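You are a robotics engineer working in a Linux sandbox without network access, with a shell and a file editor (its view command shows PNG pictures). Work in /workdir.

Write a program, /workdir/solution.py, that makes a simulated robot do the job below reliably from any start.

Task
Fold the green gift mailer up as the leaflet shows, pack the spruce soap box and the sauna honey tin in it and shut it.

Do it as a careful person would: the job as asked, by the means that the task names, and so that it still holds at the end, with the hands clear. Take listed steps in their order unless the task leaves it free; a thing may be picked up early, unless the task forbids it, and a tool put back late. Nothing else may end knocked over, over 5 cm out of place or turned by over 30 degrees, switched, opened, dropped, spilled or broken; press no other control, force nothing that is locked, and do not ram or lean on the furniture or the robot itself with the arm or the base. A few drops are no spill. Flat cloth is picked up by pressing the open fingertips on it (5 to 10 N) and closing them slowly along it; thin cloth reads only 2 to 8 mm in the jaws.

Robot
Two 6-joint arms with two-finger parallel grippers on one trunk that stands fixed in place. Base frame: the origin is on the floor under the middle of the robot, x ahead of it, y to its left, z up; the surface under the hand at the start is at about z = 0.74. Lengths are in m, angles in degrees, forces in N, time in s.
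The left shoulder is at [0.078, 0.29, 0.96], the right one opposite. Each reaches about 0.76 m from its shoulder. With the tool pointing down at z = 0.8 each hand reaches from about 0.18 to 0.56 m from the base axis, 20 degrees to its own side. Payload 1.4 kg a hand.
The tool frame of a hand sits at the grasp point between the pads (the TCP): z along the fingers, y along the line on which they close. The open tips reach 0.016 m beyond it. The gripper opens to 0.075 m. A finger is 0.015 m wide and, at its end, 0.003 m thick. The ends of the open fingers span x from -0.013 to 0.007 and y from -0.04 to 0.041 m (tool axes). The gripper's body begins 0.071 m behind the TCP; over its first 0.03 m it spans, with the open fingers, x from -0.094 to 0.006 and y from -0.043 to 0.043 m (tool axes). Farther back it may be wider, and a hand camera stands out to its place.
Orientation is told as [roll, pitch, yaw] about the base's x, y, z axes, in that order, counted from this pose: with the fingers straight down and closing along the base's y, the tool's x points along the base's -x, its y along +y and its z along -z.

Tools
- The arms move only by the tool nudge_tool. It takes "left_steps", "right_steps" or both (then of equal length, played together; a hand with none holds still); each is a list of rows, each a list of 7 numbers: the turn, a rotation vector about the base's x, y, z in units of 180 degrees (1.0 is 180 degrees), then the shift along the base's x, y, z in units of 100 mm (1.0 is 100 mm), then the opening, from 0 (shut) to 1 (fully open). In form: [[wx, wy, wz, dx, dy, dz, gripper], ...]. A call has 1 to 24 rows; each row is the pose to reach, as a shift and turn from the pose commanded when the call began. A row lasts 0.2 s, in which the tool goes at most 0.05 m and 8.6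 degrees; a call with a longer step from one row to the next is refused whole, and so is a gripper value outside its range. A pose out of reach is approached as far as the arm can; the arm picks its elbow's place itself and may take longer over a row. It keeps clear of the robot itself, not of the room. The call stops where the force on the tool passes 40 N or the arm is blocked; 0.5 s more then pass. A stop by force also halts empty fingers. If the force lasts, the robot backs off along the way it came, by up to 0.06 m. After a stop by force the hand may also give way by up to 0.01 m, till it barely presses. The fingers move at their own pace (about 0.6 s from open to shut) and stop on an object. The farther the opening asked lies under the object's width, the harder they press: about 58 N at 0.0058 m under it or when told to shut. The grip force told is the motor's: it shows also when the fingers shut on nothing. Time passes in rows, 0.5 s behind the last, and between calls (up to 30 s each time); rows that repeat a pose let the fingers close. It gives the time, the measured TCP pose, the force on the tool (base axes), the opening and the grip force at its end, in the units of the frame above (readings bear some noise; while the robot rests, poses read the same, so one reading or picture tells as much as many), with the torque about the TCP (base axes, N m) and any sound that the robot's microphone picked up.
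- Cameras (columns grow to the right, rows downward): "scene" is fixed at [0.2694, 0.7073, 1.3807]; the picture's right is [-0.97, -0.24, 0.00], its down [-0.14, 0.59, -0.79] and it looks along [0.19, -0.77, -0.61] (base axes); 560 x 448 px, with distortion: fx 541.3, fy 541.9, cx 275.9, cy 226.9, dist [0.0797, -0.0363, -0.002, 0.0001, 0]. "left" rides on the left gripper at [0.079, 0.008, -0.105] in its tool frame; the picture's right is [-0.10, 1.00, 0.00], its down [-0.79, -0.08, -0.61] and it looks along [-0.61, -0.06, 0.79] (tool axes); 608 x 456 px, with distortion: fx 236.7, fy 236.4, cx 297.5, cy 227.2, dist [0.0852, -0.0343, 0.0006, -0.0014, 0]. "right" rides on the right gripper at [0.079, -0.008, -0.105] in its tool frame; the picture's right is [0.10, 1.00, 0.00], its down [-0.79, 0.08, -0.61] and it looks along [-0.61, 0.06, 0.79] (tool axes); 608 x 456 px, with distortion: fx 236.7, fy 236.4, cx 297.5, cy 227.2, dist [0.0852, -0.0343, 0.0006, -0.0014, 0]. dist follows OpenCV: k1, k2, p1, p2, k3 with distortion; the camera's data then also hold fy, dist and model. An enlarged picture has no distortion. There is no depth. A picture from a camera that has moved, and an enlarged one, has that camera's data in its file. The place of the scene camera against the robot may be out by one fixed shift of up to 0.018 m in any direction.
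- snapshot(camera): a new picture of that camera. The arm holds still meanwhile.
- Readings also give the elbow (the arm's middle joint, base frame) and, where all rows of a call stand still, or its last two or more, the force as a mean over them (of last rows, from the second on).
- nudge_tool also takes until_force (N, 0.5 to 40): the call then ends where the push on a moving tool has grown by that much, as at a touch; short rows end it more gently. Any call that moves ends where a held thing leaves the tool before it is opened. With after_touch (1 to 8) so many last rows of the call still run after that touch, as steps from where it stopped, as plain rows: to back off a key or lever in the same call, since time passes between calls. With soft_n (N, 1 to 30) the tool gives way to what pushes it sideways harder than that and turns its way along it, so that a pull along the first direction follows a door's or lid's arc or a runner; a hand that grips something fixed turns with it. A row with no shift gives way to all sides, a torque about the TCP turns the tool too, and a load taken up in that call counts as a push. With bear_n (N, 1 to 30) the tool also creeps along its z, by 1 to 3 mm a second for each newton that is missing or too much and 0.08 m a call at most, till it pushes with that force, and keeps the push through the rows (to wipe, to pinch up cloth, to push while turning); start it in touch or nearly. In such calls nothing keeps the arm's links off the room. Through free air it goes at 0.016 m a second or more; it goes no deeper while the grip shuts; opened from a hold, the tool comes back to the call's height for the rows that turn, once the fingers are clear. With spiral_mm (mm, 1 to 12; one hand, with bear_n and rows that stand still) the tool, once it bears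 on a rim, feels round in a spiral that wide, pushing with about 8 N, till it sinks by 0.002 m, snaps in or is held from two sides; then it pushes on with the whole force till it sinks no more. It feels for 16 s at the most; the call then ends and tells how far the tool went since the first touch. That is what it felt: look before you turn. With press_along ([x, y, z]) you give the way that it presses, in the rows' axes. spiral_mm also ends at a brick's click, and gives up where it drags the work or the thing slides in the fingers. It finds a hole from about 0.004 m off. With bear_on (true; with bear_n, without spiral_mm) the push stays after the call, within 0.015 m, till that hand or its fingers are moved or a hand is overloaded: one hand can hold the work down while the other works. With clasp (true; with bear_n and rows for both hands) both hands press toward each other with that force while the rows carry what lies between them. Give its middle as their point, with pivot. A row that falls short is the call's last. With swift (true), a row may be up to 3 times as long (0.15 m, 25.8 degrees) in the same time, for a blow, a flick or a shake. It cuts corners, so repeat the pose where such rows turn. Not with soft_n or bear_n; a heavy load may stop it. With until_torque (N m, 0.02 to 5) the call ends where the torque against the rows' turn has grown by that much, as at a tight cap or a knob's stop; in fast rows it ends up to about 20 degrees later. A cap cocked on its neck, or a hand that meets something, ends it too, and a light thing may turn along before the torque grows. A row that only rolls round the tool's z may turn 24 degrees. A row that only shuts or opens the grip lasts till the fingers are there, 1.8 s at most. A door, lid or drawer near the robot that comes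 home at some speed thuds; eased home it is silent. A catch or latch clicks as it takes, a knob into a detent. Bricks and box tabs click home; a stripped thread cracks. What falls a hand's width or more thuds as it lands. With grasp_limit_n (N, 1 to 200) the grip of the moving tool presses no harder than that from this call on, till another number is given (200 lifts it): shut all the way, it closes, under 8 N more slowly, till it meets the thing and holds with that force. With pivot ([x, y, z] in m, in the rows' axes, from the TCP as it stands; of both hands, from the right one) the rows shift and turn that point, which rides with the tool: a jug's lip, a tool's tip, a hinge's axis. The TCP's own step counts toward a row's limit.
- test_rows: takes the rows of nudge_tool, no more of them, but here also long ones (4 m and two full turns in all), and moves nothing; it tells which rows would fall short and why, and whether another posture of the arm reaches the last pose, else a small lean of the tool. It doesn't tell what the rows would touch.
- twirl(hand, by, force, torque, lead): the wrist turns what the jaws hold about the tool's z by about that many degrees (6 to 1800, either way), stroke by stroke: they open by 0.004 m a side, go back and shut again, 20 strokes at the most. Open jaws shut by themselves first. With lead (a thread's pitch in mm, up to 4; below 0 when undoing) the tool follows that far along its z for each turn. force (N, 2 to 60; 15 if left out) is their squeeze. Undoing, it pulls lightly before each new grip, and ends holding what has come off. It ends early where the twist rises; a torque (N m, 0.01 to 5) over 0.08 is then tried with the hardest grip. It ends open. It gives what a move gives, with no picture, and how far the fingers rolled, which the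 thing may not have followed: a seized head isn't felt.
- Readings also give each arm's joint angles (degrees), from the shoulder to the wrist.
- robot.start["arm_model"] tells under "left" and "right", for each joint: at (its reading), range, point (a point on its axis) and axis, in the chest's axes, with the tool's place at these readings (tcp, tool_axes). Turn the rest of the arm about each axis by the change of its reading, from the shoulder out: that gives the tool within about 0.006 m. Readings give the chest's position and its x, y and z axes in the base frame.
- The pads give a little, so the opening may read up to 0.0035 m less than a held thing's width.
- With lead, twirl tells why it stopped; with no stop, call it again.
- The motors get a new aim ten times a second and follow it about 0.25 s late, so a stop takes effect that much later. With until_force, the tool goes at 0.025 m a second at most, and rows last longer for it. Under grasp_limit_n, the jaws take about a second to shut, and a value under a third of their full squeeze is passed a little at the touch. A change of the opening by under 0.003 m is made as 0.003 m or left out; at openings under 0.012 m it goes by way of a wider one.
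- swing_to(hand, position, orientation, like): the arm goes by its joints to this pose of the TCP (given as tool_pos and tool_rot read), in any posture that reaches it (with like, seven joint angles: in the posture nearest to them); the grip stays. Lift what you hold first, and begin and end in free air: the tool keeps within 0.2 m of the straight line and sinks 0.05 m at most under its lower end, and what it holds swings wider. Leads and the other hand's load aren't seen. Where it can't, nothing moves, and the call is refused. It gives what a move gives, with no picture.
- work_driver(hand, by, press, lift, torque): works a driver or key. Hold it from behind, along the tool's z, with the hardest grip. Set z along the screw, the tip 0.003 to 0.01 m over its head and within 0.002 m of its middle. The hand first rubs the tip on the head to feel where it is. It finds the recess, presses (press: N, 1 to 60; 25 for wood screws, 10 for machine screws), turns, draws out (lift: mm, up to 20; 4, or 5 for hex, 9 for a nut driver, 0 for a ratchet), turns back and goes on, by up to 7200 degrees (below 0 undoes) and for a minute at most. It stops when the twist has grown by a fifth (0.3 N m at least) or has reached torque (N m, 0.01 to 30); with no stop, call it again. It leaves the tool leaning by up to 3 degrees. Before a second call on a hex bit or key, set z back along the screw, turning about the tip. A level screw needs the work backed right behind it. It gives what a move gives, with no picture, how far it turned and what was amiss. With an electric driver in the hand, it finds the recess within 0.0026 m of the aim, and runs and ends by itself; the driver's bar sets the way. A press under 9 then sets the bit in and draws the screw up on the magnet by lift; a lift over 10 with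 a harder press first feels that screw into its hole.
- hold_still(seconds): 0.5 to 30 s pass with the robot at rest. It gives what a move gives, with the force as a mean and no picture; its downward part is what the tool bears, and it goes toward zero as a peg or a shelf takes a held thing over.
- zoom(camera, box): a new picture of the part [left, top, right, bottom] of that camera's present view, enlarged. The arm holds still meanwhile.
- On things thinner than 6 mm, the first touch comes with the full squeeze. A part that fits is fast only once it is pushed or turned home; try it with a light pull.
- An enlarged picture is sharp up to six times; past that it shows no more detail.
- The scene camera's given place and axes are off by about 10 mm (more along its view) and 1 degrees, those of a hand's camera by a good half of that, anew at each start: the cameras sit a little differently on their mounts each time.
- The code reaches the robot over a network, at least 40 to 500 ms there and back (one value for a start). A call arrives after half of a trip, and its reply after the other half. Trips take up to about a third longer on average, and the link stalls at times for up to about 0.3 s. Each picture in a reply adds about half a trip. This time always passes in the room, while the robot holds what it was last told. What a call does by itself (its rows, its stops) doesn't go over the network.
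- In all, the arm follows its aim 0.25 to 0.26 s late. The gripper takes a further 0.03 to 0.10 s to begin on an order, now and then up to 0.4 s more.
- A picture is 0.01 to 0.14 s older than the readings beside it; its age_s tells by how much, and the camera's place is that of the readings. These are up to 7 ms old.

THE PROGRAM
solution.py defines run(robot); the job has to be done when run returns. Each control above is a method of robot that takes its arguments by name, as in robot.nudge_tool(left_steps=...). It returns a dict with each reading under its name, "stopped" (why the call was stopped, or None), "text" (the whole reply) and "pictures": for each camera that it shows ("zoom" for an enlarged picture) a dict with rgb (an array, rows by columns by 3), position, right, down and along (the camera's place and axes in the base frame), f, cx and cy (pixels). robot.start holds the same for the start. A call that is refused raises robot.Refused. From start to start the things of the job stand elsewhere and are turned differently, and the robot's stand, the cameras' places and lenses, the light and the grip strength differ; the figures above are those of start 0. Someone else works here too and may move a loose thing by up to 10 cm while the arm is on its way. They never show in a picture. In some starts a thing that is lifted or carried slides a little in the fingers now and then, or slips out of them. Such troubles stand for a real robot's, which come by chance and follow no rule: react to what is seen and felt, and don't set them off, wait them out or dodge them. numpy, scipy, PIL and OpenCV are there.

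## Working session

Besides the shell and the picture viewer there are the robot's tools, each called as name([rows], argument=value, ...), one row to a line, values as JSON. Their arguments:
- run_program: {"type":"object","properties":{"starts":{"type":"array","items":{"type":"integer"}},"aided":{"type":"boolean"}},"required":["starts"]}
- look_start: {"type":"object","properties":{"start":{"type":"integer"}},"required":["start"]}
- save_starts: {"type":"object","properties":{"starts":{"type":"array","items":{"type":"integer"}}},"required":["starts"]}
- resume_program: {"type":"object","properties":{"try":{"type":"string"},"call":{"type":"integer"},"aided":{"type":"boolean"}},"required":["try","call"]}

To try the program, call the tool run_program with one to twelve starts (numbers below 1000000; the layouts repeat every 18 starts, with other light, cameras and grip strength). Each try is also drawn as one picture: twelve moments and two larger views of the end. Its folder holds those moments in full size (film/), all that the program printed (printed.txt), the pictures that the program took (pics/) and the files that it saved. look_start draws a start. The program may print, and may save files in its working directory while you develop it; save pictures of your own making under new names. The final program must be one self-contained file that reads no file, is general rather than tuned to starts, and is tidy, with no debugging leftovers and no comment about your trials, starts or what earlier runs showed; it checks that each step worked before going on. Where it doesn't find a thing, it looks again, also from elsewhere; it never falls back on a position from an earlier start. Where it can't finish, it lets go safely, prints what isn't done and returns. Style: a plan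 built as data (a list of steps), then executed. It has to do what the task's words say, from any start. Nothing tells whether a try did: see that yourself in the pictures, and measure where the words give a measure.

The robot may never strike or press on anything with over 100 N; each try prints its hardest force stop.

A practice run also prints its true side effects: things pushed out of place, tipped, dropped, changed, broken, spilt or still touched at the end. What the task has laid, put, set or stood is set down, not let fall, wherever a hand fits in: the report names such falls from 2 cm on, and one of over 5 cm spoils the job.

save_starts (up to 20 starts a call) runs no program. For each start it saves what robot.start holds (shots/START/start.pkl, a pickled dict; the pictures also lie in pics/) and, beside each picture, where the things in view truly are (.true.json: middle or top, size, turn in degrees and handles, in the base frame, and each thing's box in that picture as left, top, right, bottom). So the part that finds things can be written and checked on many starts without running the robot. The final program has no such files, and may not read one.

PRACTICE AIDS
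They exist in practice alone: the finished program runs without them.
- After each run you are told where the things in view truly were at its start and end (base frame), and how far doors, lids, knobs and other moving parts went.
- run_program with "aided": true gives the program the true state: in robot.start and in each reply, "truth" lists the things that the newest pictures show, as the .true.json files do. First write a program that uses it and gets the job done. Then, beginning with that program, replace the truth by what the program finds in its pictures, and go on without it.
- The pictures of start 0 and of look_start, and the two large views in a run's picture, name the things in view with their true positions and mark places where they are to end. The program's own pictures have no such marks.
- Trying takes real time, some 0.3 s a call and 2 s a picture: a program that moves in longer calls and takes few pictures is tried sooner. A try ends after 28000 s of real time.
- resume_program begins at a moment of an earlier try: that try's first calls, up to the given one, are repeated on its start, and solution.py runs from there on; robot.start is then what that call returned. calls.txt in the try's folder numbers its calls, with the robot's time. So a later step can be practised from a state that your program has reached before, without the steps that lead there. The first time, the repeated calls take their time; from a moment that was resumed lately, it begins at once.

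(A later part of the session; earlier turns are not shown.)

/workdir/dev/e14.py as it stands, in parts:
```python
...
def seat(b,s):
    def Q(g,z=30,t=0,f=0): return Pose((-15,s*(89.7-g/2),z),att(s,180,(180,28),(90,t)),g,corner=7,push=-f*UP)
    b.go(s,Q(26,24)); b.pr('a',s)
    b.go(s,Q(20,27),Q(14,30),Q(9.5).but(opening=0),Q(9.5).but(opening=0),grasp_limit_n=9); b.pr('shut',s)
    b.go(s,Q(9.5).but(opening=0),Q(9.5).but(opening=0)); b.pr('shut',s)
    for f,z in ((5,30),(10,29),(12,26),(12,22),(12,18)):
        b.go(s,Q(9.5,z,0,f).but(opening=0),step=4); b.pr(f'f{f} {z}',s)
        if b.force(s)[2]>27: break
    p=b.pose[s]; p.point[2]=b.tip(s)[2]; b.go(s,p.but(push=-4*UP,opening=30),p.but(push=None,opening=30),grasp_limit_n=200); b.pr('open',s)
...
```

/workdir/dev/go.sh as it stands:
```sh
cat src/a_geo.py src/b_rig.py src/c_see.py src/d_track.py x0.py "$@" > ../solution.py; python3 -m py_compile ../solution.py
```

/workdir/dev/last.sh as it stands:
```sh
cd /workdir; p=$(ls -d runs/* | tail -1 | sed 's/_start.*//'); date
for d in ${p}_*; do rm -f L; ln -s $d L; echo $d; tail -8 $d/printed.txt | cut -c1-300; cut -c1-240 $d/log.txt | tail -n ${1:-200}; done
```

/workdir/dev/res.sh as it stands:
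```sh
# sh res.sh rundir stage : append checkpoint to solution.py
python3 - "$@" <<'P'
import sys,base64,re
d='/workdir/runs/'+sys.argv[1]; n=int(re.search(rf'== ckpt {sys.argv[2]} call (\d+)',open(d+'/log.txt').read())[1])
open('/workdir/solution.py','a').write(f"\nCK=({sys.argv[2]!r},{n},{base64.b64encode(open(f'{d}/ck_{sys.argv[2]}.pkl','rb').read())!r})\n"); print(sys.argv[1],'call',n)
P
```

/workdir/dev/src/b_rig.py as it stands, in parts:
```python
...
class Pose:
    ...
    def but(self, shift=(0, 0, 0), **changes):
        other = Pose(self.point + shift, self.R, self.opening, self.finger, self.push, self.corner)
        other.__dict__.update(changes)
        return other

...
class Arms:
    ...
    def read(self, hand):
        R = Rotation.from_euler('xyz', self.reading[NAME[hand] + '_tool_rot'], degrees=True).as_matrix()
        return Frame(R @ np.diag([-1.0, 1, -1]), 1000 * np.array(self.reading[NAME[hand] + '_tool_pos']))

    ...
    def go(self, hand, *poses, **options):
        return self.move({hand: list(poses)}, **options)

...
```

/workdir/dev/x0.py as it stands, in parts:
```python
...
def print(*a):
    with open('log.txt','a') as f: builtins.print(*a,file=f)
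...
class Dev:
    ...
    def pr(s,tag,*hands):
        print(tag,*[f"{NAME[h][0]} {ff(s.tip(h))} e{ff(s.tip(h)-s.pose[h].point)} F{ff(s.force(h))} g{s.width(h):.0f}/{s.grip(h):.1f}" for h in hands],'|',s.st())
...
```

```bash
cd /workdir/dev; sh last.sh | sed 's/l[a-z]*=[0-9]* //g'
```

```text
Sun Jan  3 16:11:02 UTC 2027
runs/060_start13
a r -18,-79,23 e-3,-2,-1 F-2,-3,0 g26/1.5 | B=88 F=90 rbe=90 rfe=90 ri=60 ro=90 rt=98
shut r -18,-84,28 e-3,1,-2 F1,1,-4 g20/11.0 | F=91 rbe=89 rfe=90 ri=73 ro=89 rt=91 M0,0,2 y0 t1
shut r -18,-84,28 e-3,1,-2 F1,2,-5 g20/10.3 | F=91 rbe=89 rfe=90 ri=73 ro=89 rt=90 M0,0,2 y0 t1
f5 30 r -19,-83,27 e-4,2,-3 F1,-0,7 g20/9.3 | F=90 rbe=89 rfe=90 ri=75 ro=89 rt=89
f10 29 r -19,-84,26 e-4,1,-3 F-2,-1,18 g20/9.4 | F=90 rbe=90 rfe=90 ri=75 ro=90 rt=89
f12 26 r -19,-83,23 e-4,2,-3 F-4,-1,22 g20/12.9 | F=90 rbe=90 rfe=90 ri=76 ro=90 rt=88
f12 22 r -18,-82,19 e-3,3,-3 F-4,-2,22 g21/12.0 | B=88 F=90 rbe=90 rfe=90 ri=76 ro=90 rt=87
f12 18 r -16,-83,15 e-1,2,-3 F-4,-2,22 g22/12.0 | B=88 F=90 rbe=90 rfe=90 ri=77 ro=90 rt=87
open r -16,-81,14 e-1,4,-1 F1,2,-1 g30/0.6 | B=88 F=90 rbe=89 rfe=89 ri=71 ro=89 rt=90
== ckpt seatR call 213 t=267.6
free r -45,-86,76 e2,-1,-1 F1,-1,-1 g30/0.0 | F=91 rbe=86 rfe=88 ri=46 ro=57 rt=61
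f3 r -13,-88,63 e-1,-3,-2 F2,1,3 g0/44.4 | F=90 rbe=85 rfe=86 ri=51 ro=48 rt=69
f7 r -13,-88,62 e-1,-3,-3 F-0,0,10 g0/43.8 | F=90 rbe=85 rfe=86 ri=51 ro=48 rt=69
free r -35,-88,118 e7,4,1 F-1,-2,-2 g0/43.9 | B=88 F=90 rfe=86 ri=44 ro=48 rt=57
== ckpt homeR call 219 t=273.8
```

```bash
cd /workdir/dev; python3 - <<'P'
s=open('e14.py').read()
s=s.replace("""    b.go(s,Q(20,27),Q(14,30),Q(9.5).but(opening=0),Q(9.5).but(opening=0),grasp_limit_n=9); b.pr('shut',s)
    b.go(s,Q(9.5).but(opening=0),Q(9.5).but(opening=0)); b.pr('shut',s)""","""    b.go(s,Q(20,27),Q(14,30),Q(9.5).but(opening=0),Q(9.5).but(opening=0)); b.pr('shut',s)
    b.go(s,Q(9.5).but(opening=0),Q(9.5).but(opening=0),grasp_limit_n=11); b.pr('ease',s)""")
open('e14.py','w').write(s)
P
sh go.sh x1.py e14.py;  sh res.sh 059_start13 rollR
```

```text
059_start13 call 204
```

resume_program(try="059_start13", call=204, aided=true)

```text
start 13: the program ran to its end; ended at 273 s after 15 calls; force stops 0; side effects: gift box front is still touched; picture: runs/061_start13/film.png
truly, at the start (base frame, m): green gift mailer middle [0.351, -0.133, 0.741], turned -106.0 degrees; spruce soap box middle [0.27, 0.183, 0.753], turned -91.0 degrees; green gift mailer inside top [0.355, -0.134, 0.743], turned -106.0 degrees; sauna honey tin middle [0.363, 0.175, 0.753], turned -101.0 degrees; green gift mailer front wall middle [0.27, -0.11, 0.741], turned to 0.0 degrees (shut 90.0, open 0.0); green gift mailer left front ear middle [0.3, -0.006, 0.741], turned to -0.0 degrees (shut 90.0, open 0.0); green gift mailer left outer wall middle [0.383, -0.018, 0.741], turned to -0.0 degrees (shut 90.0, open 0.0); green gift mailer back wall middle [0.432, -0.156, 0.741], turned to -0.0 degrees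 (shut 90.0, open 0.0); green gift mailer right front ear middle [0.241, -0.215, 0.741], turned to -0.0 degrees (shut 90.0, open 0.0); green gift mailer right outer wall middle [0.318, -0.247, 0.741], turned to -0.0 degrees (shut 90.0, open 0.0); green gift mailer left wall top middle [0.392, 0.014, 0.741], turned to 0.0 degrees (shut 90.0, open 0.0); green gift mailer left back ear middle [0.46, -0.051, 0.741], turned to 0.0 degrees (shut 90.0, open 0.0); small order tray middle [0.315, 0.179, 0.745], turned -95.0 degrees; green gift mailer right wall top middle [0.309, -0.28, 0.741], turned to 0.0 degrees (shut 90.0, open 0.0); green gift mailer right back ear middle [0.401, -0.26, 0.741], turned to 0.0 degrees (shut 90.0, open 0.0); green gift mailer left inner wall middle [0.401, 0.046, 0.741], turned to 0.0 degrees (shut 90.0, open 0.0)
truly, at the end (base frame, m): green gift mailer middle [0.397, -0.138, 0.742], turned -103.0 degrees; spruce soap box middle [0.27, 0.183, 0.753], turned -91.0 degrees; green gift mailer inside top [0.401, -0.139, 0.743], turned -103.0 degrees; green gift mailer front wall middle [0.344, -0.126, 0.772], turned to 90.1 degrees (shut 90.0, open 0.0); green gift mailer left inner wall middle [0.415, -0.059, 0.772], turned to 86.5 degrees (shut 90.0, open 0.0); green gift mailer left outer wall middle [0.417, -0.052, 0.772], turned to 89.6 degrees (shut 90.0, open 0.0); green gift mailer left wall top middle [0.416, -0.055, 0.802], turned to 92.8 degrees (shut 90.0, open 0.0); green gift mailer right wall top middle [0.378, -0.221, 0.803], turned to 82.1 degrees (shut 90.0, open 0.0); green gift mailer right lid wing middle [0.428, -0.248, 0.855], turned to 0.4 degrees (shut 90.0, open 0.0); green gift mailer right front ear middle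 [0.349, -0.215, 0.771], turned to 89.5 degrees (shut 90.0, open 0.0); green gift mailer right inner wall middle [0.379, -0.218, 0.773], turned to 97.2 degrees (shut 90.0, open 0.0); green gift mailer right outer wall middle [0.377, -0.225, 0.772], turned to 89.6 degrees (shut 90.0, open 0.0); green gift mailer back wall middle [0.45, -0.151, 0.772], turned to 89.4 degrees (shut 90.0, open 0.0); green gift mailer lid middle [0.451, -0.151, 0.855], turned to -0.2 degrees (shut 90.0, open 0.0); green gift mailer tuck flap middle [0.451, -0.151, 0.934], turned to 0.9 degrees (shut 90.0, open 0.0); green gift mailer left lid wing middle [0.473, -0.054, 0.855], turned to -0.8 degrees (shut 90.0, open 0.0)
truly, parts that move: green gift mailer front wall turns from 90 (shut) to 0 (open) degrees: 0 at the start, 0 to 91.3 on the way, 90.1 at the end; green gift mailer left front ear turns from 90 (shut) to 0 (open) degrees: -0 at the start, -0 to -0 on the way, -0 at the end; green gift mailer left outer wall turns from 90 (shut) to 0 (open) degrees: -0 at the start, -0 to 89.6 on the way, 89.6 at the end; green gift mailer back wall turns from 90 (shut) to 0 (open) degrees: -0 at the start, -0 to 89.4 on the way, 89.4 at the end; green gift mailer right front ear turns from 90 (shut) to 0 (open) degrees: -0 at the start, -0 to 90 on the way, 89.5 at the end; green gift mailer right outer wall turns from 90 (shut) to 0 (open) degrees: -0 at the start, -0 to 90.4 on the way, 89.6 at the end; green gift mailer left wall top turns from 90 (shut) to 0 (open) degrees: 0 at the start, 0 to 92.8 on the way, 92.8 at the end; green gift mailer left back ear turns from 90 (shut) to 0 (open) degrees: 0 at the start, 0 to 0 on the way, 0 at the end
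```

```bash
cd /workdir/dev; sh last.sh | sed 's/l[a-z]*=[0-9]* //g'
```

```text
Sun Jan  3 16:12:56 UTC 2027
runs/061_start13
a r -18,-79,22 e-3,-2,-2 F1,1,1 g27/0.8 | B=88 F=90 rfe=89 ro=89 rt=98
shut r -18,-88,26 e-3,-3,-4 F4,2,-13 g8/57.5 | B=88 F=91 rfe=90 ro=90 rt=72 M0,0,2 y0 t1
ease r -19,-88,26 e-4,-3,-4 F4,0,-11 g9/14.8 | B=88 F=91 rfe=90 ro=90 rt=72 M0,-1,2 y0 t1
f5 30 r -20,-88,24 e-5,-3,-6 F-0,-1,1 g9/14.2 | B=88 F=91 rfe=90 ro=90 rt=72 M0,-1,2 y0 t1
f10 29 r -20,-88,23 e-5,-3,-6 F-3,-3,9 g9/14.9 | B=88 F=90 rfe=90 ro=90 rt=72
   SOUND [('heard', 'click, click'), 'heard: click, click']
f12 26 r -20,-89,21 e-5,-4,-5 F-2,-1,17 g9/12.6 | B=88 F=90 rfe=90 ro=90 rt=80
f12 22 r -19,-88,17 e-4,-3,-5 F-3,-2,18 g9/13.6 | B=88 F=90 rfe=90 ro=90 rt=80
f12 18 r -19,-88,14 e-4,-3,-4 F-3,-2,18 g9/13.7 | B=88 F=90 rfe=90 ro=90 rt=80
open r -15,-85,13 e0,-0,-1 F0,0,-2 g30/0.0 | B=89 F=90 rfe=90 ro=90 rt=80
== ckpt seatR call 213 t=266.5
free r -41,-82,76 e7,3,1 F2,1,0 g30/0.1 | B=89 F=90 rfe=90 ro=90 rt=80
f3 r -13,-87,63 e-1,-2,-2 F-1,1,7 g0/45.9 | B=89 F=90 rfe=90 ro=90 rt=80
f7 r -14,-86,62 e-2,-1,-3 F-4,-1,13 g0/45.8 | B=89 F=90 rfe=90 ro=90 rt=82
free r -35,-89,118 e7,3,1 F1,-1,-2 g0/45.8 | B=89 F=90 rfe=90 ro=90 rt=82
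== ckpt homeR call 219 t=272.5
```

```bash
cd /workdir; python3 - <<'P'
import json,glob,pickle,numpy as np
for n in range(18):
    T={}
    for f in glob.glob(f'shots/{n}/**/*.true.json',recursive=True):
        j=json.load(open(f)); 
        for t in (j if isinstance(j,list) else j.get('things',j.get('truth',[]))): T[t['name']]=t
    if n==13:
        for k in T:
            if 'green' not in k or k.endswith('inside'): print(T[k])
    g=lambda k:(f"{T[k]['centre'][0]*1000:.0f},{T[k]['centre'][1]*1000:.0f},{T[k]['yaw']:.0f}" if k in T else '-')
    print(n,g('spruce soap box'),g('sauna honey tin'),g('small order tray'),[k for k in T if 'green' not in k and k not in('spruce soap box','sauna honey tin','small order tray')])
P
```

```text
0 388,231,119 304,191,109 348,212,115 []
1 517,135,101 425,123,91 - ['water jug']
2 436,164,46 374,233,36 - ['water jug']
3 436,218,150 383,141,140 - ['water jug']
4 368,132,-5 383,224,-15 375,176,-9 []
5 413,250,34 367,331,24 391,289,30 []
6 312,234,23 282,322,13 297,277,19 []
7 311,267,-80 403,278,-90 356,272,-84 []
8 290,154,-40 355,221,-50 322,186,-44 []
9 473,122,-99 563,101,-109 - []
10 327,246,-125 400,188,-135 362,218,-129 []
11 311,170,-54 390,219,-64 349,193,-58 []
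12 525,338,-114 607,294,-124 565,317,-118 []
{'name': 'spruce soap box', 'centre': [0.27, 0.183, 0.753], 'size': [0.08, 0.05, 0.019], 'yaw': -91.0, 'tilt': 0, 'foot_top_z': [0.744, 0.763], 'box': [297, 73, 361, 119]}
{'name': 'green gift mailer inside', 'top': [0.355, -0.134, 0.743], 'size': [0.132, 0.081], 'yaw': -106.0}
{'name': 'sauna honey tin', 'centre': [0.363, 0.175, 0.753], 'size': [0.054, 0.054, 0.018], 'yaw': -101.0, 'tilt': 0, 'foot_top_z': [0.744, 0.762], 'box': [300, 145, 334, 180]}
{'name': 'small order tray', 'centre': [0.315, 0.179, 0.745], 'size': [0.13, 0.22, 0.011], 'yaw': -95.0, 'tilt': 0, 'foot_top_z': [0.74, 0.751], 'box': [275, 27, 386, 198]}
13 270,183,-91 363,175,-101 315,179,-95 []
14 384,279,-129 452,216,-139 - []
15 507,226,101 415,214,91 - []
16 294,262,-99 385,240,-109 338,251,-103 []
17 390,144,-112 474,103,-122 - ['water jug']
```

```bash
cd /workdir/dev; ls; ls src; wc -l src/* x0.py x1.py e14.py; cat src/a_geo.py src/b_rig.py
```

```text
chk.py
dry.py
e1.py
e10.py
e11.py
e12.py
e13.py
e14.py
e2.py
e3.py
e4.py
e5.py
e6.py
e7.py
e8.py
e9.py
f1.py
g1.py
g2.py
gfit.py
gfit0.py
gfit1.py
gfit2.py
gfit3.py
go.sh
guard.pkl
guard2.pkl
guard_x.npy
guard_x0.npy
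guard_x1.npy
kfit.py
kin.py
last.sh
lib0.py
lib1.py
mont.py
pnp.pkl
res.sh
s1.py
s2.py
s3.py
s4.py
s5.py
s6.py
s7.py
s8.py
s9.py
src
t.py
t2.py
top.py
v1.py
v2.py
v3.py
v4.py
v5.py
vlib.py
x0.py
x1.py
a_geo.py
b_rig.py
c_see.py
d_track.py
  181 src/a_geo.py
  152 src/b_rig.py
  138 src/c_see.py
  157 src/d_track.py
   83 x0.py
   41 x1.py
  133 e14.py
  885 total
import re

import cv2
import numpy as np
from scipy.optimize import least_squares
from scipy.spatial.transform import Rotation

# Lengths are in mm, angles in degrees and forces in N. The mailer's own axes are
# U (from the front wall to the lid), V (to its left) and UP, from the middle of its base.
U, V, UP = np.eye(3)
LEFT, RIGHT = 1, -1
NAME = {LEFT: 'left', RIGHT: 'right'}


def vec(*a):
    return np.array(a, float)


def unit(v):
    return np.asarray(v, float) / np.linalg.norm(v)


def sin(a):
    return np.sin(np.radians(a))


def cos(a):
    return np.cos(np.radians(a))


def heading(a):
    return vec(cos(a), sin(a), 0)


def turn(axis, angle=1.0):
    """Rotation matrix about an axis."""
    return cv2.Rodrigues(np.radians(np.asarray(axis, float) * angle))[0]


def turn_of(R):
    """Rotation vector of a matrix, in degrees."""
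    return Rotation.from_matrix(R).as_rotvec(degrees=True)


def attitude(camera, *leans):
    """Tool axes: fingers down and the camera toward a heading, then leant by (heading, angle) pairs."""
    x = heading(camera)
    R = np.column_stack([x, np.cross(-UP, x), -UP])
    for toward, angle in leans:
        R = turn(heading(toward + 90), angle) @ R
    return R


class Frame:
    """A rigid placement."""

    def __init__(self, R=np.eye(3), t=np.zeros(3)):
        self.R, self.t = np.asarray(R, float), np.asarray(t, float)

    def __call__(self, p):
        return np.asarray(p, float) @ self.R.T + self.t

    def __matmul__(self, other):
        return Frame(self.R @ other.R, self(other.t))

    @property
    def inv(self):
        return Frame(self.R.T, -self.R.T @ self.t)

    @property
    def yaw(self):
        return np.degrees(np.arctan2(self.R[1, 0], self.R[0, 0]))


def on_table(x, y, yaw, z=740.0):
    return Frame(turn(UP, yaw), vec(x, y, z))


# ---------------------------------------------------------------- the arms
SHOULDER = {LEFT: vec(60, 300, 960), RIGHT: vec(60, -300, 960)}
UPPER_ARM, FOREARM, WRIST, TOOL, TOOL_SIDE, ELBOW_ZERO = 264.0, 252.2, 73.9, 166.4, 43.7, 13.76
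JOINT_LOW, JOINT_HIGH = vec(-148, -88, 25, -88, 2, -118), vec(173, 118, 175, 88, 178, 118)
SAG = vec(0, 0.1, 0.06, 0.7, 1.9, 0.8)                      # degrees per N m that the readings miss
DRAG = vec(0.05, 0.22, 0.17, 0.7, 0.62, 0.85)               # degrees by which friction holds a joint back
GIVE = SAG + np.degrees(1 / vec(280, 300, 250, 35, 13, 8))  # degrees per N m in all


def joints(hand, tool):
    """Joint angles that give a tool frame, or None."""
    x, _, z = tool.R.T
    w = tool.t - TOOL * z - TOOL_SIDE * x - SHOULDER[hand]
    swing = np.degrees(np.arctan2(w[1], w[0]))
    out, across = heading(swing), heading(swing + 90)
    pitch = np.degrees(np.arctan2(z @ out, z[2])) % 360
    r, h = np.hypot(w[0], w[1]) - 20 - WRIST * sin(pitch), w[2] - WRIST * cos(pitch)
    c = (r * r + h * h - UPPER_ARM ** 2 - FOREARM ** 2) / (2 * UPPER_ARM * FOREARM)
    if abs(c) > 1:
        return None
    bend = np.degrees(np.arccos(c))
    q2 = np.degrees(np.arctan2(r, h) - np.arctan2(FOREARM * sin(bend), UPPER_ARM + FOREARM * c))
    x0 = out * cos(pitch) - UP * sin(pitch)
    roll = np.degrees(np.arctan2(x @ np.cross(z, x0), x @ x0))
    side = np.degrees(np.arcsin(np.clip(z @ across, -1, 1)))
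    return vec(-hand * swing, q2, bend + ELBOW_ZERO, pitch - q2 - bend - ELBOW_ZERO, 90 + hand * side, -hand * roll)


def arm_at(hand, q):
    """Tool frame, and a point on and the axis of each joint."""
    out, across = heading(-hand * q[0]), heading(90 - hand * q[0])

    def way(a):
        return out * sin(a) + UP * cos(a)

    pitch, side = q[1] + q[2] + q[3], hand * (q[4] - 90)
    p2 = SHOULDER[hand] + 20 * out
    p3 = p2 + UPPER_ARM * way(q[1])
    p4 = p3 + FOREARM * way(q[1] + q[2] - ELBOW_ZERO)
    w = p4 + WRIST * way(pitch)
    z, x0 = way(pitch) * cos(side) + across * sin(side), way(pitch + 90)
    x = x0 * cos(q[5]) - hand * np.cross(z, x0) * sin(q[5])
    tool = Frame(np.column_stack([x, np.cross(z, x), z]), w + TOOL * z + TOOL_SIDE * x)
    points = np.array([SHOULDER[hand], p2, p3, p4, w, w])
    return tool, points, np.array([-hand * UP, across, across, across, -hand * x0, -hand * z])


def joint_room(hand, tool):
    q = joints(hand, tool)
    return -99.0 if q is None else min((q - JOINT_LOW).min(), (JOINT_HIGH - q).min())


def loaded(hand, tool, at, force):
    """The command that makes the soft arm push with a force at a point while the tool stays where it is."""
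    q = joints(hand, tool)
    if q is None:
        return tool
    _, points, axes = arm_at(hand, q)
    return arm_at(hand, q + GIVE * (np.cross(axes, at - points) @ force) / 1000)[0]


# ---------------------------------------------------------------- the mailer
CARD = 3.0


def blank():
    """Panels of the flat blank: name -> (parent, point on the crease, way from the crease, outline)."""
    def box(u0, u1, v):
        return [(u0, -v), (u1, -v), (u1, v), (u0, v)]

    corner = [(252 + 20 * sin(a), 52.5 + 20 * cos(a)) for a in (0, 22.5, 45, 67.5, 90)]
    tuck = [(219, 72.5), *corner, *[(u, -v) for u, v in corner[::-1]], (219, -72.5)]
    notch = [(-114 + 10 * sin(a), 10 * cos(a)) for a in range(0, 181, 45)]
    panels = {'base': (None, None, None, box(-54, 54, 88)),
              'front': ('base', (-54, 0), -U, [(-114, -85), (-54, -85), (-54, 85), (-114, 85), *notch]),
              'back': ('base', (54, 0), U, box(54, 114.7, 85)),
              'lid': ('back', (114.7, 0), U, box(114.7, 219, 77.5)),
              'tuck': ('lid', (219, 0), U, tuck)}
    ear = [(112, 85), (110.5, 109), (97, 135), (61.5, 135), (57, 130), (56, 85)]
    wing = [(116, 77.5), (118, 90), (124, 101), (134, 111), (146, 121), (159, 130), (192, 130), (210, 77.5)]
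    inner = [(48, 156), (48, 214.5), (36, 214.5), (36, 218.5), (19, 218.5), (19, 214.5)]
    for s, side in NAME.items():
        for name, parent, v, outline in (
                ('front ear', 'front', 85, [(-u, v) for u, v in ear]), ('back ear', 'back', 85, ear),
                ('wing', 'lid', 77.5, wing),
                ('outer', 'base', 88.2, [(-54.5, 88.2), (54.5, 88.2), (54.5, 149.3), (-54.5, 149.3)]),
                ('top', side + ' outer', 149.3, [(-50.5, 149.3), (50.5, 149.3), (50.5, 156), (-50.5, 156)]),
                ('inner', side + ' top', 156, inner + [(-u, v) for u, v in inner[::-1]])):
            panels[f'{side} {name}'] = (parent, (0, s * v), s * V, [(u, s * v) for u, v in outline])
    return panels


PANELS = blank()


def folded(angles):
    """Where each panel has gone from its place in the flat blank, for these crease angles."""
    frames = {'base': Frame()}
    for name, (parent, point, way, _) in PANELS.items():
        if parent:
            R, p = turn(np.cross(way, UP), angles.get(name, 0.0)), vec(*point, CARD / 2)
            frames[name] = frames[parent] @ Frame(R, p - R @ p)
    return frames


# ---------------------------------------------------------------- moving
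class Trouble(Exception):
    """A step did not go as it should."""


class Pose:
    """A fingertip at a point, with tool axes R. With finger (a direction) it is the pad on that side,
    else the middle between the pads; push is the force that it is to bring to bear."""

    def __init__(self, point, R, opening=0.0, finger=None, push=None, corner=0.0):
        self.point, self.R, self.opening, self.finger = np.asarray(point, float), R, opening, finger
        self.push, self.corner = push, corner

    def but(self, shift=(0, 0, 0), **changes):
        other = Pose(self.point + shift, self.R, self.opening, self.finger, self.push, self.corner)
        other.__dict__.update(changes)
        return other

    @property
    def tip(self):
        side = 0 if self.finger is None else np.sign(self.R[:, 1] @ self.finger)
        return vec(self.corner, side * self.opening / 2, 16)

    @property
    def tool(self):
        return Frame(self.R, self.point - self.R @ self.tip)


class Arms:
    """Moves the hands through poses that are given in the axes of self.work."""

    def __init__(self, robot):
        self.robot, self.reading = robot, robot.start
        self.work = Frame()
        self.aim = {h: self.read(h) for h in NAME}
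        self.opening = {h: min(75.0, self.width(h)) for h in NAME}
        self.pose, self.adrift = {}, set()
        self.lead = {h: np.zeros(6) for h in NAME}

    def read(self, hand):
        R = Rotation.from_euler('xyz', self.reading[NAME[hand] + '_tool_rot'], degrees=True).as_matrix()
        return Frame(R @ np.diag([-1.0, 1, -1]), 1000 * np.array(self.reading[NAME[hand] + '_tool_pos']))

    def width(self, hand):
        return 1000 * self.reading[NAME[hand] + '_grip_width']

    def grip(self, hand):
        return self.reading[NAME[hand] + '_grip_force']

    def force(self, hand):
        return self.work.R.T @ self.reading[NAME[hand] + '_ft_force']

    def as_read(self, hand, tool):
        return tool

    def as_true(self, hand, tool):
        return tool

    def tool(self, hand):
        """Where the tool is, in the work's axes."""
        return self.work.inv @ self.as_true(hand, self.read(hand))

    def tip(self, hand):
        return self.tool(hand)(self.pose[hand].tip)

    def command(self, hand, pose, before):
        """What to ask of the arm, coming from the command before, so that it gets to a pose."""
        tool = self.as_read(hand, self.work @ pose.tool)
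        if pose.push is not None:
            tool = loaded(hand, tool, tool(pose.tip), self.work.R @ pose.push)
        q, q_before = joints(hand, tool), joints(hand, before)
        if q is None or q_before is None:
            return tool
        self.lead[hand] = np.clip(2 * self.lead[hand] + q - q_before, -DRAG, DRAG)
        return arm_at(hand, q + self.lead[hand])[0]

    def move(self, paths, step=40.0, swing=8.0, carrying=False, **options):
        """Plays {hand: poses} together; tells whether they were played to their end. Card that slides out
        of the jaws stops a call too: unless the hand is carrying, the rest is then played on."""
        count = max(map(len, paths.values()))
        goals = {}
        for hand, poses in paths.items():
            goals[hand], before = [], self.aim[hand]
            for pose in poses:
                before = self.command(hand, pose, before)
                goals[hand].append((before, pose.opening))
            goals[hand] += goals[hand][-1:] * (count - len(poses))
            self.pose[hand] = poses[-1]
        held = {hand: [(self.aim[hand], self.opening[hand])] * count for hand in NAME}
        done = stops = 0
        while done < count:
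            rows = self.rows({hand: path[done:] for hand, path in goals.items()}, step, swing)[:24]
            if self.play(rows, options):
                done += sum(ends for _, ends in rows)
                continue
            stops += 1
            slid = re.search(r'row (\d+).*held thing', self.reading['stopped'] or '')
            if carrying or not slid or stops > 4:
                return False
            done += sum(ends for _, ends in rows[:int(slid[1]) - 1])
            goals = {**held, **goals}
        return True

    def rows(self, goals, step, swing):
        """Short rows from the present commands through goals, each with whether it ends at one."""
        rows, now = [], {hand: (self.aim[hand], self.opening[hand]) for hand in goals}
        for goal in (dict(zip(goals, at_once)) for at_once in zip(*goals.values())):
            legs = {h: (goal[h][0].t - now[h][0].t, turn_of(goal[h][0].R @ now[h][0].R.T)) for h in goal}
            count = max(1, *(int(np.ceil(max(np.linalg.norm(d) / step, np.linalg.norm(w) / swing)))
                             for d, w in legs.values()))
            for k in np.arange(1, count + 1) / count:
                rows.append(({h: (Frame(turn(w, k) @ now[h][0].R, now[h][0].t + k * d),
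                                  now[h][1] + k * (goal[h][1] - now[h][1])) for h, (d, w) in legs.items()}, k == 1))
            now = goal
        return rows

    def play(self, rows, options):
        steps = {NAME[h] + '_steps': [[*map(float, turn_of(row[h][0].R @ self.aim[h].R.T) / 180),
                                       *map(float, (row[h][0].t - self.aim[h].t) / 100),
                                       float(np.clip(row[h][1] / 75, 0, 1))] for row, _ in rows]
                 for h in rows[0][0]}
        self.reading = self.robot.nudge_tool(**steps, **options)
        for hand, (tool, opening) in rows[-1][0].items():
            self.aim[hand], self.opening[hand] = tool, opening
        short = any('reach' in key for key in self.reading)
        for hand in NAME if self.reading['stopped'] else rows[0][0] if short else ():
            self.aim[hand] = self.read(hand)
            self.adrift.add(hand)
        return not (self.reading['stopped'] or short)

    def go(self, hand, *poses, **options):
        return self.move({hand: list(poses)}, **options)

    def here(self, hand):
        tool = self.work.inv @ self.as_true(hand, self.aim[hand])
        return Pose(tool(vec(0, 0, 16)), tool.R, self.opening[hand])

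    def travel(self, hand, pose, height):
        """Up to a height, across, and down to a pose."""
        way = [p.but(UP * max(0, height - p.point[2]), push=None) for p in (self.here(hand), pose)]
        if hand in self.adrift and self.go(hand, *way):
            self.aim[hand] = arm_at(hand, joints(hand, self.read(hand)) + self.lead[hand])[0]
            self.adrift.discard(hand)
            way = []
        return self.go(hand, *way, pose)


def polar(hinge, way, angle, radius):
    """The point at a radius on a flap that lay along way from its hinge and has turned up by an angle."""
    return np.asarray(hinge, float) + radius * (way * cos(angle) + UP * sin(angle))
```

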